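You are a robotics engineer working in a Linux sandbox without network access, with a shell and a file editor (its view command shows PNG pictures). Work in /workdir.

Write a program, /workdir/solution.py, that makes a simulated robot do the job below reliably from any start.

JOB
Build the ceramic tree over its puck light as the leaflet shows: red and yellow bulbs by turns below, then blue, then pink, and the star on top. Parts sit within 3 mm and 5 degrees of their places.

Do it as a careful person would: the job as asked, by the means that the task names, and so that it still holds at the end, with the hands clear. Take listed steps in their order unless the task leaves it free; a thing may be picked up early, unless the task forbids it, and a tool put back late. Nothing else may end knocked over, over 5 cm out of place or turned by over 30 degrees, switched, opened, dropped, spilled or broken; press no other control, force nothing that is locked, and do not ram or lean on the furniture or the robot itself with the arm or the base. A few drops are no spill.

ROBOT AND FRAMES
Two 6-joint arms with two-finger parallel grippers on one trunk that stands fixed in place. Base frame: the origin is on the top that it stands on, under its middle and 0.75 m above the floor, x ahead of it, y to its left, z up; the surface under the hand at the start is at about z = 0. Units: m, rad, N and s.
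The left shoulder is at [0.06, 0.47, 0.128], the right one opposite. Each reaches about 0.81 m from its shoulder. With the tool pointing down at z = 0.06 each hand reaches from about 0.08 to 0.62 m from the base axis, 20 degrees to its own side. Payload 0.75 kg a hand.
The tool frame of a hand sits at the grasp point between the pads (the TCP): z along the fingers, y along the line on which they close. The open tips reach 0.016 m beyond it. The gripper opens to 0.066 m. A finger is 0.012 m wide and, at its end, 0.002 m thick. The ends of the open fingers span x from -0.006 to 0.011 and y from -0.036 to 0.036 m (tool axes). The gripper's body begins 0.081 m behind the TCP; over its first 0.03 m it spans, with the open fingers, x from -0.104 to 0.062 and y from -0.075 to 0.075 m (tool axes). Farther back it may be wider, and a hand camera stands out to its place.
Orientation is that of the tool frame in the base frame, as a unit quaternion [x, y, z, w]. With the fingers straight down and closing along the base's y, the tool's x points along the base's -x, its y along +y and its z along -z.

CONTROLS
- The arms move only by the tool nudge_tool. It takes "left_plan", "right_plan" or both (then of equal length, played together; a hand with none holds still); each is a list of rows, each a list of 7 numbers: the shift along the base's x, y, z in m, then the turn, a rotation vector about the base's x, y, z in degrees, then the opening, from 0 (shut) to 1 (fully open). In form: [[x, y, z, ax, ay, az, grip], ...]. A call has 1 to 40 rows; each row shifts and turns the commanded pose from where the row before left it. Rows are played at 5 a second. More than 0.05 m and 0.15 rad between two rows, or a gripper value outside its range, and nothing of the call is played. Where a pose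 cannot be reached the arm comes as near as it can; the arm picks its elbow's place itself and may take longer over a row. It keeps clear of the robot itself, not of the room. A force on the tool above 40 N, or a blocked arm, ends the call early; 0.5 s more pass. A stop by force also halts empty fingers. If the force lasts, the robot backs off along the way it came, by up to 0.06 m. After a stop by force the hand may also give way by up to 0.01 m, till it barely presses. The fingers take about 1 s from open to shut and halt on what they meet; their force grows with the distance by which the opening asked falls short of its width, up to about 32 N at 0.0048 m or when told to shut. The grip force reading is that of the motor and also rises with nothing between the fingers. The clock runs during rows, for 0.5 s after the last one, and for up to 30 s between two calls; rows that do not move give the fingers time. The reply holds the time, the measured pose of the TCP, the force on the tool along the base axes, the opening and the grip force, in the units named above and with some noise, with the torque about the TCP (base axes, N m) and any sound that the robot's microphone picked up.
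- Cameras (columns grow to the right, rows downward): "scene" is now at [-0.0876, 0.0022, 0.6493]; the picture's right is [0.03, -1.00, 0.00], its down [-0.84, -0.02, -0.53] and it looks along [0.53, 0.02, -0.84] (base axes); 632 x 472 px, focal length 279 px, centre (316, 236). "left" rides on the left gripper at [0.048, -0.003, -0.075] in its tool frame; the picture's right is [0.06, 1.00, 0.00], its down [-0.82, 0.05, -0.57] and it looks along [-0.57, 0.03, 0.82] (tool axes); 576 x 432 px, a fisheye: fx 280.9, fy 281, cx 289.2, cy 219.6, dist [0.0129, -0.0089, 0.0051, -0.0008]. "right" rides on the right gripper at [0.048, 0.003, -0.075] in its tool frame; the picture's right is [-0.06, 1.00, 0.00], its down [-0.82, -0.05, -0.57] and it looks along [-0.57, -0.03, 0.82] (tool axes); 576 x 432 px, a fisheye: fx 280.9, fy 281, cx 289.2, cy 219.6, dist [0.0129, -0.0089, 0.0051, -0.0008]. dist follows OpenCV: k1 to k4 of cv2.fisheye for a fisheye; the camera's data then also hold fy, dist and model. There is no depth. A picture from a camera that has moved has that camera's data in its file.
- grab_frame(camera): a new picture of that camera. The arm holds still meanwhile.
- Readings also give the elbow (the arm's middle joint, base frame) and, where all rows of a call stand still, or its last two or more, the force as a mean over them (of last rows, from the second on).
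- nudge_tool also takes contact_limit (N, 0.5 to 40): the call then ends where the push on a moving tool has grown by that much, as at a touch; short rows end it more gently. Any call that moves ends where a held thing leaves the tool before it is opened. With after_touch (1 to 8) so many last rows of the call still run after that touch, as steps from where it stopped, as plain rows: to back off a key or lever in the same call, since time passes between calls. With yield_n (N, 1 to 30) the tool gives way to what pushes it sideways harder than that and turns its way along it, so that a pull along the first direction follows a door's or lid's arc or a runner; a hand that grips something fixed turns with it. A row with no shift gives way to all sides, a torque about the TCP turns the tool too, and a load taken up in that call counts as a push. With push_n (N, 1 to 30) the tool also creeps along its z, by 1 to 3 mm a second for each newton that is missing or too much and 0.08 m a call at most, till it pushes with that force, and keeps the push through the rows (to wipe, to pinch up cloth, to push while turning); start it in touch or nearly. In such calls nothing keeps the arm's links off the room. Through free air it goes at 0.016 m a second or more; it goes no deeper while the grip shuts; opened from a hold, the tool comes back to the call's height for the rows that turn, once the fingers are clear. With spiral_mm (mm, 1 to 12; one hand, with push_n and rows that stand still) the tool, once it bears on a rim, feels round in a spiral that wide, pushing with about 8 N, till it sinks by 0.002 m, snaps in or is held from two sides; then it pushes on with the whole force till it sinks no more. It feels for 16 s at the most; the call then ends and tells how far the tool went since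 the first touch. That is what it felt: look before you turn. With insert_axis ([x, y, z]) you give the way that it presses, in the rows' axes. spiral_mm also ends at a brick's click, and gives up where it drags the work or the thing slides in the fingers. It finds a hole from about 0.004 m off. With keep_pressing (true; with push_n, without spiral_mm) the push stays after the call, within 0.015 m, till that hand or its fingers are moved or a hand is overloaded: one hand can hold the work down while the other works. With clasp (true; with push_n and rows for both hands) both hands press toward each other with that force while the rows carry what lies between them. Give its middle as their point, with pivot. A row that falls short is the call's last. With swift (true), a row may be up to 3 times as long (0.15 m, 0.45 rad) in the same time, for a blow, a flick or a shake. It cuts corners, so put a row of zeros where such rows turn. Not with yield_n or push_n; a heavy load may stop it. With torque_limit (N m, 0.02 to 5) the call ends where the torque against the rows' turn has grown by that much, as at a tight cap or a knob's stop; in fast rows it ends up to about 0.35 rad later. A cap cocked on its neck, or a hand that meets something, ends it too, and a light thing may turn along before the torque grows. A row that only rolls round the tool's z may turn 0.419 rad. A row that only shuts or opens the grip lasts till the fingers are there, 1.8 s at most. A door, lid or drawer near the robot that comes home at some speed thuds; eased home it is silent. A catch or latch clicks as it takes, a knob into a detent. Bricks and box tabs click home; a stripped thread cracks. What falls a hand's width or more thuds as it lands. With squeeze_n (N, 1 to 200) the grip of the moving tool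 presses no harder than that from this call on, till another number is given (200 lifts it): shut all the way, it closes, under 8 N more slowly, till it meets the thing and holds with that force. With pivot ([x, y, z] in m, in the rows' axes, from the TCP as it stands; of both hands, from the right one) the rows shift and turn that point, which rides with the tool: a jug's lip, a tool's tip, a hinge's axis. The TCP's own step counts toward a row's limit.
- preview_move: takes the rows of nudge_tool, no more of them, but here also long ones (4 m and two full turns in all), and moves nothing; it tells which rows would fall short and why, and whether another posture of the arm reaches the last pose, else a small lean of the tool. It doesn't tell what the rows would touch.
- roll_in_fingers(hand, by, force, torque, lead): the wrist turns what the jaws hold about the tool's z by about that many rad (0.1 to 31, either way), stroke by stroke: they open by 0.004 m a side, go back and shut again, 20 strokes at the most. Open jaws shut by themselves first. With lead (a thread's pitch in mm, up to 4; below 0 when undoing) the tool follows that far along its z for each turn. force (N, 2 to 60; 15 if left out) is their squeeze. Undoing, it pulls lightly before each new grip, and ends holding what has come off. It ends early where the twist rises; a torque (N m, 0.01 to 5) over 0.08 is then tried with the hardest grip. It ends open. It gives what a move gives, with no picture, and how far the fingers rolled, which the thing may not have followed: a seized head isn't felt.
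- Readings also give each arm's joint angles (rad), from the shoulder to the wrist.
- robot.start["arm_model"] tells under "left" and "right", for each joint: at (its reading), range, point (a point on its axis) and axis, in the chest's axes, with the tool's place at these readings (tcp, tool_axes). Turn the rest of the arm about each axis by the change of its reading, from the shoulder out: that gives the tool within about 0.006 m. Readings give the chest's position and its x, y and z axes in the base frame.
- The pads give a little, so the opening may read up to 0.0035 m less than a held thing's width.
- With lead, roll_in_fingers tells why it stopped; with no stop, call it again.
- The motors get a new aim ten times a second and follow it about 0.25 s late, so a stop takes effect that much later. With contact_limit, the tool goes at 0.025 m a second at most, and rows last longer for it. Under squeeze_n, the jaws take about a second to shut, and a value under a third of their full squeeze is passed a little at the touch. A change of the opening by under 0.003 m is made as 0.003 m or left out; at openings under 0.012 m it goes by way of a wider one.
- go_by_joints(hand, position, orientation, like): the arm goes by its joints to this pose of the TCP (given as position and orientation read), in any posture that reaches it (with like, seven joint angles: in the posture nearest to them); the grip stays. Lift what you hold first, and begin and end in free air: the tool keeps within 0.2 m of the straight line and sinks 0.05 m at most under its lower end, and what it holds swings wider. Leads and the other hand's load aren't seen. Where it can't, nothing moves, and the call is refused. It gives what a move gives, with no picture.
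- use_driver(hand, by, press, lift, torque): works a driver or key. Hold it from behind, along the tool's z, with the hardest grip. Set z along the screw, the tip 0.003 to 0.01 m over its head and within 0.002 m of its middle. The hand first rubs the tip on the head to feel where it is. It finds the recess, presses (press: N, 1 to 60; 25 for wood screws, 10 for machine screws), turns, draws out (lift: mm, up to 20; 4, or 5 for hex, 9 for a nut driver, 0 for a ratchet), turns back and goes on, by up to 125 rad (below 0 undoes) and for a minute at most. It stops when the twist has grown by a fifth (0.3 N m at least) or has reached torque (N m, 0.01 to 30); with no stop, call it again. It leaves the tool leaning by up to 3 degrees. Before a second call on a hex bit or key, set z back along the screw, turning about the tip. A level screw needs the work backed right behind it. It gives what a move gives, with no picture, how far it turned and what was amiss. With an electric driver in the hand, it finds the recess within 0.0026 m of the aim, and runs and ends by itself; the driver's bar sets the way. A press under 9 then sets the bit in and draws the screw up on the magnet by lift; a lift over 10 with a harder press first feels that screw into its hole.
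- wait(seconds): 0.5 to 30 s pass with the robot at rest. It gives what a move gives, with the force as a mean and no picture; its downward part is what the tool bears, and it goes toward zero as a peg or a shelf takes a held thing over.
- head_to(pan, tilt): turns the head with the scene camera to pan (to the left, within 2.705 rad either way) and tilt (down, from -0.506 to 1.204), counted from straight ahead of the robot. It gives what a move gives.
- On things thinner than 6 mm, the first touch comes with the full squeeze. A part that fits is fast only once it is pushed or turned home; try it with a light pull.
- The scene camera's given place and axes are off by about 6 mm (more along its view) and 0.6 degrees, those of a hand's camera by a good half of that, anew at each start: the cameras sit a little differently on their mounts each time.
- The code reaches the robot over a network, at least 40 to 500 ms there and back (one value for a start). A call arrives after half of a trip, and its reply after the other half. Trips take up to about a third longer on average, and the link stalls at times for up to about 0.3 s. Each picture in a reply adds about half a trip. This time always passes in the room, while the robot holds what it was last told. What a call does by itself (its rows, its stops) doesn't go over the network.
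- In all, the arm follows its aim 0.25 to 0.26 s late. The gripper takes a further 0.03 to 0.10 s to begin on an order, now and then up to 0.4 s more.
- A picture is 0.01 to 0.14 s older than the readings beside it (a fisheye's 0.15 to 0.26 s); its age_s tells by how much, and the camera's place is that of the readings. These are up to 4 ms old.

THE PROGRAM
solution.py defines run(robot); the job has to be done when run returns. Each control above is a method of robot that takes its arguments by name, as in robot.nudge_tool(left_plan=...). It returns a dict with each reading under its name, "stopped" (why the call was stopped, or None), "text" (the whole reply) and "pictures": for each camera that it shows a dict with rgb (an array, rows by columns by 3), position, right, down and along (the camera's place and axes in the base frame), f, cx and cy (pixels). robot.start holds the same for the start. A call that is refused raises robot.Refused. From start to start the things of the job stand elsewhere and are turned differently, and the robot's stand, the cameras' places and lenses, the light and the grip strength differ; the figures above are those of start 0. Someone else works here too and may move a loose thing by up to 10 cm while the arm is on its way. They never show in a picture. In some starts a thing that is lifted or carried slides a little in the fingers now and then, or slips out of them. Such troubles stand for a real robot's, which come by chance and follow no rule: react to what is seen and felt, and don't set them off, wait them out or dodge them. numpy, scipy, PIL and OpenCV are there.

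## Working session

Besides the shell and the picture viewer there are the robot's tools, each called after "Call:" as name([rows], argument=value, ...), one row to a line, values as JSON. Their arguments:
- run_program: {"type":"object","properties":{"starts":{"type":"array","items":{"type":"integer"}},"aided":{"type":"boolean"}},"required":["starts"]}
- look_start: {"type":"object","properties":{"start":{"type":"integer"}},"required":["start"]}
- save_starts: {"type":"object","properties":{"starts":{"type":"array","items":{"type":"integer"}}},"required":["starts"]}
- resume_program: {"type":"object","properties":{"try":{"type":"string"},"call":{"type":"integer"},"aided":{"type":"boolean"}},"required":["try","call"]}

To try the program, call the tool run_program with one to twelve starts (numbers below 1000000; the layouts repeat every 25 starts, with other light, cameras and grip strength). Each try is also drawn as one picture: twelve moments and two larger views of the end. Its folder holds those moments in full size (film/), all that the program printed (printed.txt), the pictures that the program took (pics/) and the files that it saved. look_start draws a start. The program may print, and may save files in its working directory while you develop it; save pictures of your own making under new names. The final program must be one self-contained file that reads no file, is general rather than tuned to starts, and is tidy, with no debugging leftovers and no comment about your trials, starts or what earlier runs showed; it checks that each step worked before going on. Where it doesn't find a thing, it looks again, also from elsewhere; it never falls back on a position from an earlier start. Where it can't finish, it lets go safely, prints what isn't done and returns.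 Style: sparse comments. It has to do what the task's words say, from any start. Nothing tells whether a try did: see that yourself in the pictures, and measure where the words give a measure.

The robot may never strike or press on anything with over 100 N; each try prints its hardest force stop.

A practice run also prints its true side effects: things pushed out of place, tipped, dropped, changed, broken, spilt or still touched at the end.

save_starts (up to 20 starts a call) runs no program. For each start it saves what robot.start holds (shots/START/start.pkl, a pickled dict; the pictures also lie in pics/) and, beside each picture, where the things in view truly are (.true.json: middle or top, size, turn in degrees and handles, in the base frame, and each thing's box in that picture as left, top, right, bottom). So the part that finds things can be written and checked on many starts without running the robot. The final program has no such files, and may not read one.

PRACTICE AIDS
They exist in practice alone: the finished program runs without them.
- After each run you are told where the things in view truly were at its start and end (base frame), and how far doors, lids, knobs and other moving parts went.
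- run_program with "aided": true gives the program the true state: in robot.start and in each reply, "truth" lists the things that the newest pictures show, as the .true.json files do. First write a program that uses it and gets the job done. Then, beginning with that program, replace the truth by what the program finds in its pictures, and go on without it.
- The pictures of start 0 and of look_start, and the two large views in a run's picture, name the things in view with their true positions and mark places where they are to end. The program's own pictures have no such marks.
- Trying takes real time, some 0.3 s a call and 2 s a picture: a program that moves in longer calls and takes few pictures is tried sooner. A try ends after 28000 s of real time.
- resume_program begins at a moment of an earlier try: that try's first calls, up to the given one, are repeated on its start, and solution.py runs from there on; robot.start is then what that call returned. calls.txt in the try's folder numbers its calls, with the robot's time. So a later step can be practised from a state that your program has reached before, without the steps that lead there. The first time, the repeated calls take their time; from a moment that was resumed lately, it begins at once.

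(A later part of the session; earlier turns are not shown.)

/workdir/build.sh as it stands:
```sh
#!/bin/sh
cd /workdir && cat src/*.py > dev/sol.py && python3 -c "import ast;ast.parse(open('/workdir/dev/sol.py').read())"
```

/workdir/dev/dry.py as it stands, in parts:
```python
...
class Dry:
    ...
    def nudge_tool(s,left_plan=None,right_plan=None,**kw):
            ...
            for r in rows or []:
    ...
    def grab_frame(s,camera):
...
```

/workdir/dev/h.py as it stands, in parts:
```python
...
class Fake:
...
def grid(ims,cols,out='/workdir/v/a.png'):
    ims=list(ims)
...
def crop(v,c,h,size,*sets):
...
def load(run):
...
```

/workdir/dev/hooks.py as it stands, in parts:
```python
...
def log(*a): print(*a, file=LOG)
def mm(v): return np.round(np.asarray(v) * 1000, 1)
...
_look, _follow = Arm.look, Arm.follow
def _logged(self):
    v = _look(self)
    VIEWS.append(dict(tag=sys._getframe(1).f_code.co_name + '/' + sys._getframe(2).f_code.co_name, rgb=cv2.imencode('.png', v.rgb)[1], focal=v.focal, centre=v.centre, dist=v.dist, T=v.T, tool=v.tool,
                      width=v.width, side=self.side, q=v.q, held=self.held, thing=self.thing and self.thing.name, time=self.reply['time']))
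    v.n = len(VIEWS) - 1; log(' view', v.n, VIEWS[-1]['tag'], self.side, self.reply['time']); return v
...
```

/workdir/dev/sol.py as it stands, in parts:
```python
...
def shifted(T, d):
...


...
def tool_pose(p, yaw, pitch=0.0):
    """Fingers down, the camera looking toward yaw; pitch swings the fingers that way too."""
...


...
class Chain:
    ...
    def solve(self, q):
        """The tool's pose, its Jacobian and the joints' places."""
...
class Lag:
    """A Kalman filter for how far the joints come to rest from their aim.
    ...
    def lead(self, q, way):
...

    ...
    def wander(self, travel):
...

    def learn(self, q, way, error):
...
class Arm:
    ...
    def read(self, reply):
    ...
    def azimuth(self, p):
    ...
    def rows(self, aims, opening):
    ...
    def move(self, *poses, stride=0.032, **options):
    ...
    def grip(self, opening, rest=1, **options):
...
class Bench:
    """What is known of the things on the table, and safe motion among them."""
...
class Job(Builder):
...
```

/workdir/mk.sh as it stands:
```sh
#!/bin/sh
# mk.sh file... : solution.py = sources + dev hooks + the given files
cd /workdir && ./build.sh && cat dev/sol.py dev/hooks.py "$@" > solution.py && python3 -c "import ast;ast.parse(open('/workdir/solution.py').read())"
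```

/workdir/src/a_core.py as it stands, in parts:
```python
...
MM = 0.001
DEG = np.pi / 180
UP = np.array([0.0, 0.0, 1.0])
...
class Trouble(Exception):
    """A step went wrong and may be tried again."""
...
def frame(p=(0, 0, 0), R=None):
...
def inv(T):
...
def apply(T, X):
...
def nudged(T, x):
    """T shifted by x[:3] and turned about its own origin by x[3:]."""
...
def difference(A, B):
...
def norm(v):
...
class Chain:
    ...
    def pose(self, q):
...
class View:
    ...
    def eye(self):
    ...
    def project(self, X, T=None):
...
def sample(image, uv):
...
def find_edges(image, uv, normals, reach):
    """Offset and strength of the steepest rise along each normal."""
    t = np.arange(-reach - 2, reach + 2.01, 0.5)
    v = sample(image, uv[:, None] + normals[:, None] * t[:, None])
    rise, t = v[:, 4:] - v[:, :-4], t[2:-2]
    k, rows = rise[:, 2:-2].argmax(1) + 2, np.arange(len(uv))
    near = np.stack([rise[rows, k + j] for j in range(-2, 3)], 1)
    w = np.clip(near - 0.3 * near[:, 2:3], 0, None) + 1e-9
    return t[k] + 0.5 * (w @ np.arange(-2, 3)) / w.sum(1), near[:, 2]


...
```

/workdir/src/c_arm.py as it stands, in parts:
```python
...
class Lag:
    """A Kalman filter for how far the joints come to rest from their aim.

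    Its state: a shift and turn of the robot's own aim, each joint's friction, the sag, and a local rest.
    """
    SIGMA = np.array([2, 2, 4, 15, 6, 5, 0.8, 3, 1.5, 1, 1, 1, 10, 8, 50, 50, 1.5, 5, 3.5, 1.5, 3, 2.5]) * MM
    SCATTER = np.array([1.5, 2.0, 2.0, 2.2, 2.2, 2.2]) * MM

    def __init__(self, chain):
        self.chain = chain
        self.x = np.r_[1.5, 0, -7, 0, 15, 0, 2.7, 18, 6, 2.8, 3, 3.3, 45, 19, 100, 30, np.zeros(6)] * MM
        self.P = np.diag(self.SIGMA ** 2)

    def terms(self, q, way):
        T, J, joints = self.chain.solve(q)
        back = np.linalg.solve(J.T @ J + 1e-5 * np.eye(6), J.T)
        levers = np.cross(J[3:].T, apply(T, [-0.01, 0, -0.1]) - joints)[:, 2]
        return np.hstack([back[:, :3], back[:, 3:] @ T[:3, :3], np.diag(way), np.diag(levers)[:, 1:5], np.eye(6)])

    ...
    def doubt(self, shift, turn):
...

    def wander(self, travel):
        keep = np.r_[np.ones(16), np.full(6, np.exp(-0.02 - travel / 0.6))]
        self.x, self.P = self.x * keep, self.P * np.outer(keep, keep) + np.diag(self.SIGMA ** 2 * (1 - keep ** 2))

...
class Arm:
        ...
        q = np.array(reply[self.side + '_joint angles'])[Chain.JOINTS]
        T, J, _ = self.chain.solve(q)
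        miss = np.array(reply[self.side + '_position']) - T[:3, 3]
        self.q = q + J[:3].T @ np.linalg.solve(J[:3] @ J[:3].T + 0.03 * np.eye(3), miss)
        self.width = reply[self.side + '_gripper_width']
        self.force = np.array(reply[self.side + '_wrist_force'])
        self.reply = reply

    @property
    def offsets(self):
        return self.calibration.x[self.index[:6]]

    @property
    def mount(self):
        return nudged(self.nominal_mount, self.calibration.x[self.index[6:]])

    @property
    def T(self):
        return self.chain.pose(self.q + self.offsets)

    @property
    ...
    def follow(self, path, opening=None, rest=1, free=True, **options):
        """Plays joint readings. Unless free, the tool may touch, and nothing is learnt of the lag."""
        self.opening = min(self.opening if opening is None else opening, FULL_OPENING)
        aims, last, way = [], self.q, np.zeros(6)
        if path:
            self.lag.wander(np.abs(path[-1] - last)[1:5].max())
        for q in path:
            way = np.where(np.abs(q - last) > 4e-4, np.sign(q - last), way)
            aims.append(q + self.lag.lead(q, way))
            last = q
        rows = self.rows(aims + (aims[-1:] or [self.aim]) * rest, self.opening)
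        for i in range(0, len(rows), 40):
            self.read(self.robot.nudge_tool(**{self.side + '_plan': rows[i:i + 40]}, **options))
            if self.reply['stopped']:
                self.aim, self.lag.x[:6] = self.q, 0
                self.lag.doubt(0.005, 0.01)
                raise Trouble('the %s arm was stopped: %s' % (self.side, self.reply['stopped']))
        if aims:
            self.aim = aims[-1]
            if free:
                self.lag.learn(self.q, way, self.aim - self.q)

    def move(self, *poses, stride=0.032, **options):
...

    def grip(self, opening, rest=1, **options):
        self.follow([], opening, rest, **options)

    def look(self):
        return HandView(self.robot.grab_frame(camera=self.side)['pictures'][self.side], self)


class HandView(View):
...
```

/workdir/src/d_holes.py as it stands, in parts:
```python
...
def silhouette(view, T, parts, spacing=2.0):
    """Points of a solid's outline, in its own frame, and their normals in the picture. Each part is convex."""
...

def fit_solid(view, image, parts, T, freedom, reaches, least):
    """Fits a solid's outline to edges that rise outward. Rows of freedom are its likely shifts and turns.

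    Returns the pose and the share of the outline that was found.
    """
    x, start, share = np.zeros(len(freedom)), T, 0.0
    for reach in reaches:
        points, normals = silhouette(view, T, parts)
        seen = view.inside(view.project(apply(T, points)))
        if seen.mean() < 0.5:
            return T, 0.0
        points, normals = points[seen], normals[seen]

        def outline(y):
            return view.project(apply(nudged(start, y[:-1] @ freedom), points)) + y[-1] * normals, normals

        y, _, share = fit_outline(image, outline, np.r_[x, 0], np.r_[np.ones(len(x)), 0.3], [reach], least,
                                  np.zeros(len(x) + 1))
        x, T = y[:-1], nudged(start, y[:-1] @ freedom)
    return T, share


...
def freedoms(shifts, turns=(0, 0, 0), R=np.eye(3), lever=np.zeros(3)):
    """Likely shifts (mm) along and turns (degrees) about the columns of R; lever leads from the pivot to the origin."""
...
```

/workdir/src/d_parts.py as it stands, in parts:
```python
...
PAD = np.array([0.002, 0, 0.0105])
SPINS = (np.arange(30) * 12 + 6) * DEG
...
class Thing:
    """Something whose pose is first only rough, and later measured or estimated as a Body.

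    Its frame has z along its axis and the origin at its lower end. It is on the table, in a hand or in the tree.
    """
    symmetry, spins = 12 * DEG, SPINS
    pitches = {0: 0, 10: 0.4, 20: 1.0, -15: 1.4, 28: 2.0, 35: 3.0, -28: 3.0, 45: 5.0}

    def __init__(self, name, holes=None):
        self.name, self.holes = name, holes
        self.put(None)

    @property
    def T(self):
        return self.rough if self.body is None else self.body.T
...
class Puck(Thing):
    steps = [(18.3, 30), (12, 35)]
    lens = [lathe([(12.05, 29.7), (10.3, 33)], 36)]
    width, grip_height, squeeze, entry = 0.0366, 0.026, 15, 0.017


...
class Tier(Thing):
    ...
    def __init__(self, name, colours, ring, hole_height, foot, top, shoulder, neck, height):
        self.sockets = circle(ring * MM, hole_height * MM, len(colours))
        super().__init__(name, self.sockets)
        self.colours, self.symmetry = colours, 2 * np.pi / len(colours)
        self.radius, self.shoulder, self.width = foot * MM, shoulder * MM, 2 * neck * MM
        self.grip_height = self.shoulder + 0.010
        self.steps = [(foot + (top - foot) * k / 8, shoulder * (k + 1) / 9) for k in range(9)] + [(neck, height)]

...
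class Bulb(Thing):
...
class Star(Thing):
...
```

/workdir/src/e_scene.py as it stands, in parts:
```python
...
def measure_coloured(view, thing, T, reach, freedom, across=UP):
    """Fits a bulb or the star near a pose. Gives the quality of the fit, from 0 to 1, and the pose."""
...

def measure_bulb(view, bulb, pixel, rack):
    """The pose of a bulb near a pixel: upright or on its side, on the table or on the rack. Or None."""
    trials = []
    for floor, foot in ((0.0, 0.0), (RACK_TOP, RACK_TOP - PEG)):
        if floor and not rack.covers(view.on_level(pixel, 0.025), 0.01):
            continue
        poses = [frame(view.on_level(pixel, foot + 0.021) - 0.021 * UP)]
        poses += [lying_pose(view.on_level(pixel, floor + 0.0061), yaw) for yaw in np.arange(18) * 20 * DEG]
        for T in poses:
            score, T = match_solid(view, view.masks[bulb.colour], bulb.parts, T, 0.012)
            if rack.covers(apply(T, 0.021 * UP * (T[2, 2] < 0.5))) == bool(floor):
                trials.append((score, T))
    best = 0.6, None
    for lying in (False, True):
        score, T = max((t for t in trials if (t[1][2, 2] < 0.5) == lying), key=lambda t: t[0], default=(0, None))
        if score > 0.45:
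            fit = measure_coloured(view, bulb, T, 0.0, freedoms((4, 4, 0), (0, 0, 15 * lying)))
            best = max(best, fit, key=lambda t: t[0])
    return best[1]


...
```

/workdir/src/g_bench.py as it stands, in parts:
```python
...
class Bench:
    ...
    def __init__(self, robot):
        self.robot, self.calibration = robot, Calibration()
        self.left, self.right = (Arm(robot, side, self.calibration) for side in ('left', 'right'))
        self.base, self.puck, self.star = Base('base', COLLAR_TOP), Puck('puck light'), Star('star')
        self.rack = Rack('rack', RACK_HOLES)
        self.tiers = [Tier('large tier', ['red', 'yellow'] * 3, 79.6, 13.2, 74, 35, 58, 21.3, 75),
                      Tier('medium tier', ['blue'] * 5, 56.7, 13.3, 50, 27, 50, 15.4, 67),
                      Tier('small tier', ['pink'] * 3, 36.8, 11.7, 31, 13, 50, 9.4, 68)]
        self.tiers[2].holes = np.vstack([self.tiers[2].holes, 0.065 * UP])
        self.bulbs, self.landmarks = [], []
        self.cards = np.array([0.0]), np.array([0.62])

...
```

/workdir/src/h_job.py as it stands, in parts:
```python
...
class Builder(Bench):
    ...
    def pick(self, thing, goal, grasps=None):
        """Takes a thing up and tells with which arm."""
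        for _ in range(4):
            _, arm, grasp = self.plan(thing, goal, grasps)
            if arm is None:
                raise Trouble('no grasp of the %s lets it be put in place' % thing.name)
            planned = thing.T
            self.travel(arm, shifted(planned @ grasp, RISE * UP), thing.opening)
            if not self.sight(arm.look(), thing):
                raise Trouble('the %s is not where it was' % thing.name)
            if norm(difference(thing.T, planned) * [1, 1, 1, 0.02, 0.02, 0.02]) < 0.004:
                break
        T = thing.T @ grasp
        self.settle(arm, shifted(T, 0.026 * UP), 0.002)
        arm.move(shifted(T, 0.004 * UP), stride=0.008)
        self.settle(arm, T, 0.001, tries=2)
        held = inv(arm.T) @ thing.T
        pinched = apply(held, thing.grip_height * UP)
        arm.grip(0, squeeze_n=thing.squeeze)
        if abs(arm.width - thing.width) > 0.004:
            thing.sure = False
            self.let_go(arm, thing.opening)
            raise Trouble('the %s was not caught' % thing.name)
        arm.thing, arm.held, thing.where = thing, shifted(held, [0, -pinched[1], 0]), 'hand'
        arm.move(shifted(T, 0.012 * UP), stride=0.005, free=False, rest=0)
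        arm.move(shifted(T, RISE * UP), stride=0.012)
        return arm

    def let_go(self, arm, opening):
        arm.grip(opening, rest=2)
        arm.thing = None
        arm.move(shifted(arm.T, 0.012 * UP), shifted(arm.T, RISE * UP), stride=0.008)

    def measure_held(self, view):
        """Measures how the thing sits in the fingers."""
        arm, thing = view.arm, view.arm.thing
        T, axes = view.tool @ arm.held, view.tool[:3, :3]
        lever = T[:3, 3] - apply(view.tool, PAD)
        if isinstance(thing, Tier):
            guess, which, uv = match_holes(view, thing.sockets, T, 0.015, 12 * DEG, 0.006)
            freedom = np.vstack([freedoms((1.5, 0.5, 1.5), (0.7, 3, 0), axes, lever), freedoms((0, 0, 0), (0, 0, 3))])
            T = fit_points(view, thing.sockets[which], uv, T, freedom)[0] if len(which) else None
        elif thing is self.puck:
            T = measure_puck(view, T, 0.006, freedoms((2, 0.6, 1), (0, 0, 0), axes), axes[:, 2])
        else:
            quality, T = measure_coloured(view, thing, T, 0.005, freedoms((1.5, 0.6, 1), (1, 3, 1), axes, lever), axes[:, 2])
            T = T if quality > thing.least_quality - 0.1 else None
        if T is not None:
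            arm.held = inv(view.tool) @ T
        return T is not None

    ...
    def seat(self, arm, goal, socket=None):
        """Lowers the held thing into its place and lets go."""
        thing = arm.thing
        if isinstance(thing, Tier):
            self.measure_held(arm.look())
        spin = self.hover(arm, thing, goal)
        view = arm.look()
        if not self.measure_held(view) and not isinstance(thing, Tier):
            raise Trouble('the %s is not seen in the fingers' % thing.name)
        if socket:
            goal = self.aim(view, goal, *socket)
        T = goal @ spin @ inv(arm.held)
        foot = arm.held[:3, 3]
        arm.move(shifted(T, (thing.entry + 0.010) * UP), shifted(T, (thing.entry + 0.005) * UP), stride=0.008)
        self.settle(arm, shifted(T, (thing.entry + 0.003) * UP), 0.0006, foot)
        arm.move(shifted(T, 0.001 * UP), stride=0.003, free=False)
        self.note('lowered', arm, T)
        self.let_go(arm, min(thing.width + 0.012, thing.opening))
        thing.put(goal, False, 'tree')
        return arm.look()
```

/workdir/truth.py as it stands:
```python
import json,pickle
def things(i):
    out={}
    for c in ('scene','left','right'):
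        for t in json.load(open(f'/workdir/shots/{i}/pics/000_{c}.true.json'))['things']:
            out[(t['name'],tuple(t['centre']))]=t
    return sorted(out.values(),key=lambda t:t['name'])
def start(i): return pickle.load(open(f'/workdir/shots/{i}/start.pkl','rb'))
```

View /workdir/v/a.png

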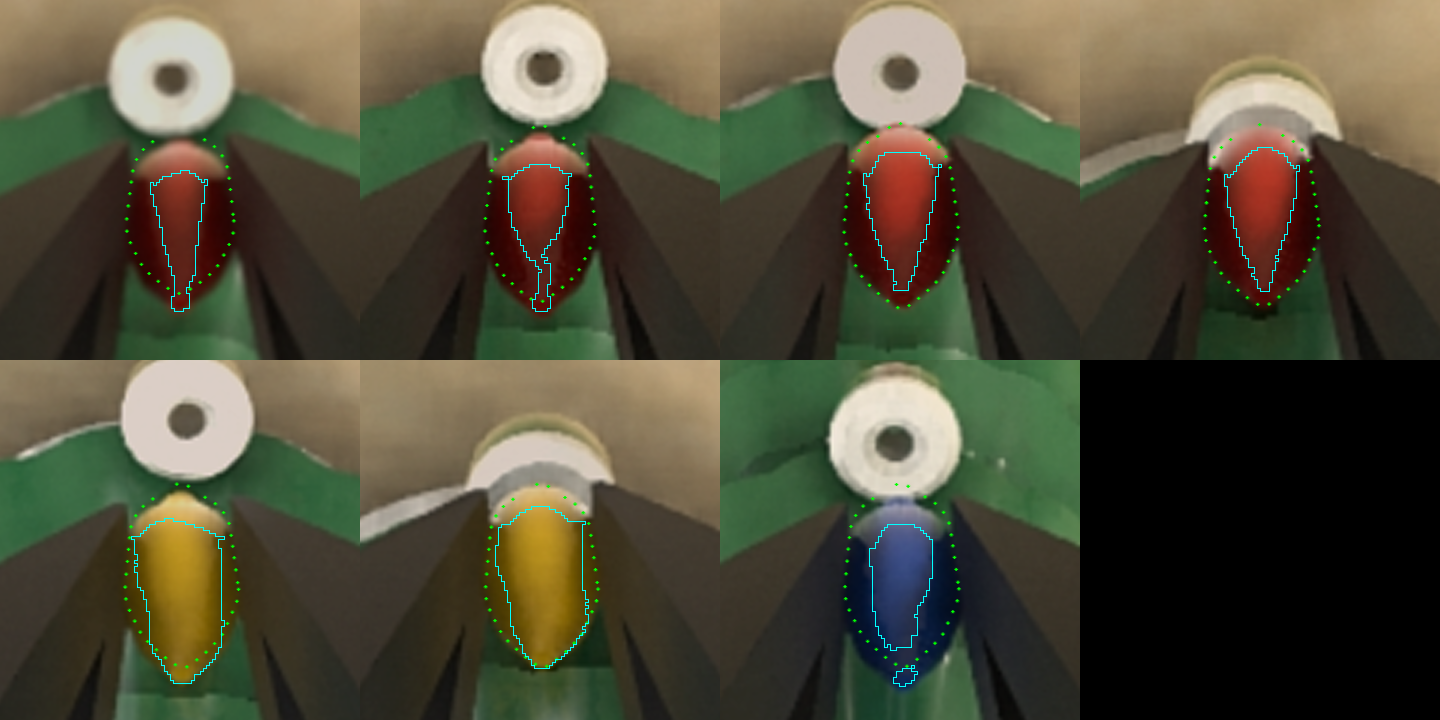

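```bash
cd /workdir && cat > dev/exp3.py <<'E'

def run(robot):
    J = Job(robot); R = J.right
    print(robot.grab_frame(camera='right').keys())
    p = np.array([0.3, -0.12, 0.2]); T = tool_pose(p, R.azimuth(p))
    R.move(shifted(T, [0, -0.05, 0.05])); R.move(shifted(T, [0, 0.03, 0.03])); R.move(T)
    def watch(tag, goal, n=4):
        out = [mm(R.place - goal[:3, 3])]
        for _ in range(n):
            R.read(robot.wait(seconds=0.5)); out.append(mm(R.place - goal[:3, 3]))
        print(tag, *out)
    def neutral(share, way, rest=1, opening=None):
        q = R.aim - share * way * R.lag.x[6:12]
        R.read(robot.nudge_tool(right_plan=R.rows([q] * rest, R.opening))); R.aim = q
    for d in ([0, 0, -0.015], [0.01, 0.01, 0], [0, 0, 0.015], [-0.01, -0.01, 0]) * 2:
        T = shifted(T, d); R.move(T, stride=0.005); watch('plain %s' % mm(d), T)
    for d in ([0, 0, -0.015], [0.01, 0.01, 0], [0, 0, 0.015], [-0.01, -0.01, 0]):
        T = shifted(T, d); R.move(T, stride=0.005); a = mm(R.place - T[:3, 3]); R.grip(0.012, squeeze_n=10); watch('grip %s %s' % (mm(d), a), T, 1); R.grip(0.03)
    for d in ([0, 0, -0.015], [0.01, 0.01, 0], [0, 0, 0.015], [-0.01, -0.01, 0]) * 2:
        T = shifted(T, d); q = R.q; R.move(T, stride=0.005); a = mm(R.place - T[:3, 3]); way = np.sign(R.q - q) * (np.abs(R.q - q) > 0.002)
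        neutral(0.8, way); b = mm(R.place - T[:3, 3]); R.grip(0.012, squeeze_n=10); watch('neutral %s %s %s' % (mm(d), a, b), T, 2); R.grip(0.03)
    print(R.lag.x * 1000)
E
./mk.sh dev/exp3.py; head -12 runs/010_start2/calls.txt | cut -c1-150
```

```text
1 4.1 s nudge_tool
2 6.3 s nudge_tool
3 6.5 s grab_frame
4 9.7 s nudge_tool
5 9.9 s grab_frame
6 13.1 s nudge_tool
7 13.4 s grab_frame
8 18.6 s nudge_tool
9 18.8 s grab_frame
10 22.2 s nudge_tool
11 22.5 s grab_frame
12 26.5 s nudge_tool
```

Call:
run_program(starts=[0])

```text
start 0: the program ran to its end; ended at 169 s after 108 calls; force stops 0; side effects: none; picture: runs/011_start0/film.png
truly, at the start (base frame, m): puck light middle [0.191, -0.08, 0.018], turned 66.0 degrees; large tree tier middle [0.265, 0.294, 0.038], turned -111.0 degrees; red peg bulb middle [0.155, -0.265, 0.019], turned -27.0 degrees; yellow peg bulb middle [0.265, -0.369, 0.026], turned -90.0 degrees; red peg bulb middle [0.223, -0.201, 0.026], turned -90.0 degrees; yellow peg bulb middle [0.425, -0.279, 0.019], turned 86.0 degrees; red peg bulb middle [0.265, -0.243, 0.026], turned -90.0 degrees; yellow peg bulb middle [0.267, -0.148, 0.019], turned 176.0 degrees; medium tree tier middle [0.42, 0.092, 0.034], turned -82.0 degrees; blue peg bulb middle [0.223, -0.243, 0.026], turned -90.0 degrees; blue peg bulb middle [0.265, -0.327, 0.026], turned -90.0 degrees; blue peg bulb middle [0.487, -0.291, 0.019], turned -43.0 degrees; blue peg bulb middle [0.265, -0.201, 0.026], turned -90.0 degrees; blue peg bulb middle [0.313, -0.458, 0.019], turned 1.0 degrees; small tree tier middle [0.457, -0.14, 0.034], turned 8.0 degrees; pink peg bulb middle [0.402, -0.234, 0.019], turned 164.0 degrees
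truly, at the end (base frame, m): puck light middle [0.191, -0.08, 0.018], turned 66.0 degrees; large tree tier middle [0.265, 0.294, 0.038], turned -111.0 degrees; red peg bulb middle [0.155, -0.265, 0.019], turned -27.0 degrees; yellow peg bulb middle [0.265, -0.369, 0.026], turned -90.0 degrees; red peg bulb middle [0.223, -0.201, 0.026], turned -90.0 degrees; yellow peg bulb middle [0.425, -0.279, 0.019], turned 86.0 degrees; red peg bulb middle [0.265, -0.243, 0.026], turned -90.0 degrees; yellow peg bulb middle [0.267, -0.148, 0.019], turned 176.0 degrees; medium tree tier middle [0.42, 0.092, 0.034], turned -82.0 degrees; blue peg bulb middle [0.223, -0.243, 0.026], turned -90.0 degrees; blue peg bulb middle [0.265, -0.327, 0.026], turned -90.0 degrees; blue peg bulb middle [0.487, -0.291, 0.019], turned -43.0 degrees; blue peg bulb middle [0.265, -0.201, 0.026], turned -90.0 degrees; blue peg bulb middle [0.313, -0.458, 0.019], turned 1.0 degrees; small tree tier middle [0.457, -0.14, 0.034], turned 8.0 degrees; pink peg bulb middle [0.402, -0.234, 0.019], turned 164.0 degrees
dict_keys(['stopped', 'text', 'taken', 'pictures'])
plain [  0.   0. -15.] [-0.9  0.9  0.9] [-1.   0.7  0.9] [-1.1  0.5  0.9] [-1.3  0.3  1.3] [-1.4  0.1  1.5]
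plain [10. 10.  0.] [ 0.2 -0.6 -0.5] [ 0.4 -0.4 -0.3] [ 0.7 -0.3 -0.1] [ 0.6 -0.1  0.3] [ 0.8 -0.   0.4]
plain [ 0.  0. 15.] [-0.8  0.1 -1.8] [-0.8  0.5 -0.9] [-0.7  0.5 -0.2] [-0.6  0.5  0.7] [-0.7  0.8  1.2]
plain [-10. -10.   0.] [-0.1  0.9  0.3] [-0.4  0.7  0.4] [-0.6  0.5  0.4] [-0.8  0.4  0.4] [-1.   0.3  0.5]
plain [  0.   0. -15.] [ 0.7 -0.1  1. ] [ 0.5 -0.3  0.2] [ 0.4 -0.4 -0.3] [ 0.4 -0.4 -0.7] [ 0.3 -0.5 -0.9]
plain [10. 10.  0.] [-1.6 -0.2  1.2] [-1.5 -0.   1.2] [-1.4  0.1  1.1] [-1.2  0.1  1.1] [-1.1  0.1  1. ]
plain [ 0.  0. 15.] [-0.9  0.2  1.1] [-0.8  0.4  1.8] [-1.   0.6  2.6] [-1.   0.7  3.1] [-1.   0.8  3.6]
plain [-10. -10.   0.] [-1.4  0.5 -1.7] [-1.6  0.3 -1.7] [-1.8  0.2 -1.6] [-2.1  0.2 -1.8] [-2.2  0.1 -1.7]
grip [  0.   0. -15.] [-0.3  0.1 -1.3] [ 0.6 -1.1 -4.5] [ 0.6 -1.1 -5. ]
grip [10. 10.  0.] [ 0.4 -1.  -0.1] [ 0.8 -0.5 -0.1] [ 1.  -0.4  0.1]
grip [ 0.  0. 15.] [-1.3  0.9 -1.1] [-2.1  1.3  1.6] [-2.1  1.4  2.1]
grip [-10. -10.   0.] [ 0.6 -0.4  0.7] [ 0.3 -0.5  0.8] [ 0.1 -0.5  0.9]
neutral [  0.   0. -15.] [-0.6 -0.   0.9] [-0.7 -0.1 -0.1] [-1.6  1.  -0.5] [-1.6  1.  -0.7] [-1.5  0.9 -0.9]
neutral [10. 10.  0.] [-0.9  0.4 -1.1] [-0.4 -0.  -0.3] [ 0.5  0.6 -0. ] [0.5 0.6 0.1] [0.6 0.5 0.1]
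neutral [ 0.  0. 15.] [-0.3 -0.7 -0.8] [-0.3 -0.8 -0.5] [-0.5 -0.7 -0. ] [-0.6 -0.7  0.1] [-0.6 -0.7  0.2]
neutral [-10. -10.   0.] [-1.3  1.   0.2] [-1.2  1.3 -0.5] [-1.3  1.1 -0.3] [-1.3  1.  -0.2] [-1.3  0.9 -0. ]
neutral [  0.   0. -15.] [0.3 1.1 0.2] [ 0.6  1.  -0.1] [ 0.9  0.7 -0.2] [ 0.9  0.6 -0.3] [ 0.9  0.4 -0.3]
neutral [10. 10.  0.] [-0.6 -0.3  0.5] [-0.9 -0.7  0.9] [-0.7 -0.4  1.3] [-0.7 -0.2  1.4] [-0.6 -0.2  1.5]
neutral [ 0.  0. 15.] [-0.3 -0.1 -0.3] [-0.2  0.1 -0.2] [-0.1  0.1 -0.6] [-0.1  0.1 -0.7] [-0.1  0.2 -0.8]
neutral [-10. -10.   0.] [ 0.9 -0.2 -0.5] [ 0.8 -0.2 -0.5] [ 0.7 -0.  -0.2] [ 0.6  0.1 -0. ] [ 0.6  0.2 -0. ]
[ 0.7  1.2 -5.7  3.9 17.3 -0.5  3.4 19.1  8.6  2.6  3.4  3.7 50.5 19.2 96.6 27.2 -1.  -0.7 -1.5 -0.2 -0.1 -0.8]
```

```bash
cd /workdir/dev && cat > t13.py <<'E'
from h import *
for st in (0,1,2):
    V,X=load(f'010_start{st}'); B=Bench(Fake(start(st))); lags={s:Lag(getattr(B,s).chain) for s in('left','right')}
    for m in X['moves']:
        if not m['path']: continue
        L=lags[m['side']]; last=m['q0']; way=np.zeros(6)
        for q in m['path']:
            way=np.where(np.abs(q-last)>4e-4,np.sign(q-last),way); last=q
        if m['thing'] and 'bulb' not in m['thing']:
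            if m['free'] and m['by']!='settle':
                T,J,j=L.chain.solve(m['q']); e=m['aim']-m['q']-L.lead(m['q'],way)
                print(st,m['thing'],m['by'],(e*1000).round(),J[2].round(2), (e/np.where(abs(J[2])>0.04,J[2],np.nan)*1000).round())
        else:
            L.wander(np.abs(m['path'][-1]-m['q0'])[1:5].max())
            if m['free']: L.learn(m['q'],way,m['aim']-m['q'])
E
python3 t13.py
```

```text
0 puck light pick [ 1. -4.  3. -4.  4. -1.] [ 0.   -0.42 -0.28  0.01 -0.01 -0.  ] [ nan  10. -12.  nan  nan  nan]
0 puck light travel [ 1. -9. 13. -1. -1. -1.] [ 0.   -0.49 -0.3   0.01 -0.   -0.  ] [ nan  19. -42.  nan  nan  nan]
0 puck light seat [ 3. -8. 13. -3. -4.  4.] [ 0.   -0.49 -0.3   0.01 -0.   -0.  ] [ nan  16. -44.  nan  nan  nan]
0 large tier pick [-1. -5. -8.  4.  4. -5.] [-0.   -0.27 -0.31  0.01 -0.03 -0.  ] [nan 18. 26. nan nan nan]
0 large tier travel [ -4. -33.  12.   3. -13.  -0.] [-0.   -0.58 -0.33  0.01 -0.03 -0.  ] [ nan  58. -36.  nan  nan  nan]
0 large tier seat [ -0. -28.   9.  -1. -11.  -2.] [-0.   -0.58 -0.34  0.01 -0.04 -0.  ] [ nan  48. -28.  nan  nan  nan]
1 puck light pick [  2. -16.  14.  -5. -13.   5.] [ 0.   -0.49 -0.29 -0.01 -0.01  0.  ] [ nan  33. -47.  nan  nan  nan]
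1 puck light travel [ 1.  3. -1. -1. -1.  4.] [ 0.   -0.5  -0.31 -0.01 -0.01  0.  ] [nan -5.  3. nan nan nan]
1 puck light seat [  2.  -4.  11.  -1. -10.   1.] [ 0.   -0.5  -0.3  -0.01 -0.01  0.  ] [ nan   9. -35.  nan  nan  nan]
1 large tier pick [  2. -15.  -3.  -1.   2.   1.] [-0.   -0.28 -0.3   0.   -0.03 -0.  ] [nan 53. 11. nan nan nan]
1 large tier travel [ -1.  -5. -12.   1.   4.  -2.] [-0.   -0.58 -0.33 -0.01 -0.03 -0.  ] [nan  9. 36. nan nan nan]
1 large tier seat [  2. -20.  15.   1. -12.   8.] [-0.   -0.58 -0.33 -0.01 -0.03 -0.  ] [ nan  35. -46.  nan  nan  nan]
2 puck light pick [  0. -16.   6.  -1.  -0.   2.] [ 0.   -0.56 -0.3  -0.    0.    0.  ] [ nan  30. -21.  nan  nan  nan]
2 puck light travel [-0. -7. 10.  4. -2.  0.] [ 0.   -0.49 -0.3  -0.   -0.    0.  ] [ nan  14. -33.  nan  nan  nan]
2 puck light seat [ -0. -11.  10.   0.  -3.   0.] [ 0.   -0.49 -0.29 -0.    0.    0.  ] [ nan  22. -35.  nan  nan  nan]
2 large tier pick [  0. -14.  -2.   0.  -3.  -3.] [-0.   -0.35 -0.3   0.02 -0.02 -0.  ] [nan 39.  8. nan nan nan]
2 large tier travel [ -3. -19. -11.   2.   6.  -7.] [-0.   -0.57 -0.33  0.   -0.03 -0.  ] [nan 34. 34. nan nan nan]
2 large tier seat [  0. -28.   3.  -2.  -2.   2.] [-0.   -0.57 -0.33  0.   -0.03 -0.  ] [nan 49. -9. nan nan nan]
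2 medium tier pick [  2. -15.   7.  -0.  -8.  -3.] [-0.   -0.49 -0.34  0.01 -0.06 -0.  ] [ nan  30. -20.  nan 131.  nan]
2 medium tier travel [  2. -24.  21.  -0. -14.   3.] [-0.   -0.57 -0.36  0.   -0.06 -0.  ] [ nan  42. -59.  nan 220.  nan]
2 medium tier seat [  2. -15.   4.   4.  -5.  -0.] [-0.   -0.57 -0.36 -0.   -0.06 -0.  ] [ nan  27. -10.  nan  84.  nan]
```

```bash
cd /workdir && python3 - <<'E'
def sub(f,a,b,n=1):
    s=open(f).read(); assert a in s,(f,a); open(f,'w').write(s.replace(a,b) if n==0 else s.replace(a,b,n))
f='src/c_arm.py'
sub(f,'''    Its state: a shift and turn of the robot's own aim, each joint's friction, the sag, and a local rest.
''','''    Its state: a shift and turn of the robot's own aim, each joint's friction, the sag, a local rest, and the load.
''')
sub(f,"1.5, 5, 3.5, 1.5, 3, 2.5]) * MM","1.5, 5, 3.5, 1.5, 3, 2.5, 0]) * MM")
sub(f,"45, 19, 100, 30, np.zeros(6)]","45, 19, 100, 30, np.zeros(7)]")
sub(f,"np.diag(levers)[:, 1:5], np.eye(6)])","np.diag(levers)[:, 1:5], np.eye(6),\n                          (J[2] * [0, 1, 0.3, 1, 2, 0])[:, None]])")
sub(f,'''    def wander(self, travel):
        keep = np.r_[np.ones(16), np.full(6, np.exp(-0.02 - travel / 0.6))]
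''','''    def bear(self, weight):
        if weight or self.x[-1]:
            self.doubt(0.002, 0.003)
        self.P[-1], self.P[:, -1] = 0, 0
        self.x[-1], self.P[-1, -1] = weight, (0.4 * weight) ** 2

    def wander(self, travel):
        keep = np.r_[np.ones(16), np.full(6, np.exp(-0.02 - travel / 0.6)), 1]
''')
sub(f,'''        rows = self.rows(aims + (aims[-1:] or [self.aim]) * rest, self.opening)
''','''        # A joint creeps on for as long as its aim leads it, so the last row takes the lead back.
        easy = aims[-1] - 0.8 * way * self.lag.friction if aims else self.aim
        rows = self.rows(aims + (aims[-1:] or [easy]) * rest + [easy], self.opening)
''')
sub(f,'''        if aims:
            self.aim = aims[-1]
            if free:
                self.lag.learn(self.q, way, self.aim - self.q)
''','''        self.aim = easy
        if aims and free:
            self.lag.learn(self.q, way, aims[-1] - self.q)
''')
sub(f,'''    def terms(self, q, way):''','''    @property
    def friction(self):
        return self.x[6:12]

    def terms(self, q, way):''')
sub(f,"    def grip(self, opening, rest=1, **options):","    def grip(self, opening, rest=0, **options):")
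sub(f,'''    def look(self):''','''    def hold(self, thing, held=None):
        self.thing, self.held = thing, held
        self.lag.bear(thing.sag if thing else 0.0)

    def look(self):''')
f='src/d_parts.py'
sub(f,"    symmetry, spins = 12 * DEG, SPINS\n","    symmetry, spins, sag = 12 * DEG, SPINS, 0.0\n")
sub(f,"    width, grip_height, squeeze, entry = 0.0366, 0.026, 15, 0.017","    width, grip_height, squeeze, entry, sag = 0.0366, 0.026, 15, 0.017, 0.007")
sub(f,"        self.grip_height = self.shoulder + 0.010\n","        self.grip_height, self.sag = self.shoulder + 0.010, 0.42 * self.radius\n")
sub('src/g_bench.py',"79.6, 13.2, 74, 35, 58, 21.3, 75","79.6, 13.2, 74, 35, 56.5, 21.3, 75")
f='src/a_core.py'
sub(f,'''    """Offset and strength of the steepest rise along each normal."""''','''    """Offset and strength of the steepest rise along each normal; in a colour image, of the steepest change."""''')
sub(f,'''    rise, t = v[:, 4:] - v[:, :-4], t[2:-2]
''','''    rise, t = v[:, 4:] - v[:, :-4], t[2:-2]
    if image.ndim == 3:
        rise = norm(rise)
''')
f='src/e_scene.py'
sub(f,'''def measure_bulb(view''','''def measure_shaded(view, thing, T, freedom):
    """Fits a bulb or the star between the fingers, where it is dark, by changes of colour along its outline."""
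    light = np.log(view.colours + 15)
    image = 100 * (light - 0.6 * light.mean(2, keepdims=True))
    points, normals = silhouette(view, T, thing.parts)
    trials = np.mgrid[-5:5.1:0.25, -4:4.1:1, -4:4.1:1].reshape(3, -1).T
    motion = trials @ freedom[[0, 2, 4]]
    lever = points @ T[:3, :3].T
    uv = view.project(T[:3, 3] + lever + motion[:, None, :3] + np.cross(motion[:, None, 3:], lever))
    change = norm(sample(image, uv + 1.2 * normals) - sample(image, uv - 1.2 * normals))
    score = np.minimum(change, 35).mean(1) - 0.15 * (trials ** 2).sum(1)
    best = np.zeros(len(freedom))
    best[[0, 2, 4]] = trials[score.argmax()]
    return fit_solid(view, image, thing.parts, T, freedom, (2.5, 2, 2), 10, best)


def measure_bulb(view''')
f='src/d_holes.py'
sub(f,"def fit_solid(view, image, parts, T, freedom, reaches, least):","def fit_solid(view, image, parts, start, freedom, reaches, least, x=None):")
sub(f,'''    x, start, share = np.zeros(len(freedom)), T, 0.0
''','''    x = np.zeros(len(freedom)) if x is None else x
    T, share = nudged(start, x @ freedom), 0.0
''')
f='src/h_job.py'
sub(f,'''            quality, T = measure_coloured(view, thing, T, 0.005, freedoms((1.5, 0.6, 1), (1, 3, 1), axes, lever), axes[:, 2])
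            T = T if quality > thing.least_quality - 0.1 else None
''','''            T, share = measure_shaded(view, thing, T, freedoms((1.2, 0.3, 1.2), (0.5, 3, 0.5), axes, lever))
            T = T if share > 0.4 else None
''')
sub(f,'''        held = inv(arm.T) @ thing.T
        pinched = apply(held, thing.grip_height * UP)
        arm.grip(0, squeeze_n=thing.squeeze)
''','''        arm.grip(0, squeeze_n=thing.squeeze)
''')
sub(f,'''        arm.thing, arm.held, thing.where = thing, shifted(held, [0, -pinched[1], 0]), 'hand'
''','''        held, thing.where = inv(arm.T) @ thing.T, 'hand'
        arm.hold(thing, shifted(held, [0, -apply(held, thing.grip_height * UP)[1], 0]))
''')
sub(f,'''        arm.grip(opening, rest=2)
        arm.thing = None
''','''        heavy = arm.thing is not None and arm.thing.sag
        arm.hold(None)
        if heavy:
            arm.move(arm.T, free=False, rest=0)
        arm.grip(opening, rest=1)
''')
sub(f,'''        if not self.measure_held(view) and not isinstance(thing, Tier):
            raise Trouble('the %s is not seen in the fingers' % thing.name)
''','''        self.measure_held(view)
''')
sub(f,"arm.move(shifted(T, 0.001 * UP), stride=0.003, free=False)","arm.move(T, stride=0.003, free=False)")
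sub('dev/hooks.py',"    v = _look(self)\n","    pic = self.robot.grab_frame(camera=self.side)['pictures'][self.side]; v = HandView(pic, self); r = self.reply\n    if self.side + '_orientation' in r: log('   drift', mm(np.array(pic['position']) - (frame(r[self.side + '_position'], Rotation.from_quat(r[self.side + '_orientation']).as_matrix()) @ self.nominal_mount)[:3, 3]), 'model', mm(self.chain.pose(self.q)[:3, 3] - r[self.side + '_position']))\n")
E
./build.sh; cd dev; cat > t12.py <<'E'
from h import *
ims=[]
for run in sys.argv[1:]:
    V,X=load(run)
    for n,v in enumerate(V):
        if v.thing and ('bulb' in v.thing or 'star' in v.thing) and v.tag.startswith('seat'):
            th=Star('s') if v.thing=='star' else Bulb('red')
            T=v.tool@v.held; A=v.tool[:3,:3]; t0=time.time()
            T2,share=measure_shaded(v,th,T,freedoms((1.2,0.3,1.2),(0.5,3,0.5),A,T[:3,3]-apply(v.tool,PAD)))
            pts,_=silhouette(v,T2,th.parts); c=v.project(apply(T,0.015*UP)); H=inv(v.tool)@T2
            im=crop(v,c,55,240,v.project(apply(T2,pts))[::2]); cv2.putText(im,f'{run[-2:]} {n}',(2,12),0,0.4,(0,0,0),1); ims.append(im)
            print(run,n,v.thing,round(share,2),'grip',(apply(H,th.grip_height*UP)*1000).round(1),'was',(apply(v.held,th.grip_height*UP)*1000).round(1),'turn',np.degrees(difference(H,v.held)[3:]).round(1),'foot',((H-v.held)[:3,3]*1000).round(1))
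grid(ims,6)
E
python3 t12.py 010_start0 010_start1 010_start2
```

```text
010_start0 35 red bulb 0.83 grip [ 0.6 -0.   9.5] was [ 1.6 -0.  10.2] turn [-0.1  1.8  0. ] foot [-0.4 -0.  -0.7]
010_start1 33 red bulb 0.85 grip [1.2 0.  9.2] was [ 2.  -0.   9.7] turn [ 0.1  1.6 -0. ] foot [-0.2 -0.  -0.6]
010_start2 34 red bulb 0.85 grip [ 2.7  0.  10.1] was [ 2.2  0.  10.2] turn [0.1 0.5 0. ] foot [ 0.7 -0.  -0.2]
010_start2 38 yellow bulb 0.86 grip [ 1.1 -0.1  9.9] was [ 1.9  0.  10.8] turn [-0.1  1.5  0. ] foot [-0.2 -0.1 -1. ]
010_start2 51 blue bulb 0.88 grip [ 1.2 -0.   8.5] was [ 2.2  0.  10.4] turn [ 0.   0.9 -0. ] foot [-0.7 -0.  -1.9]
```

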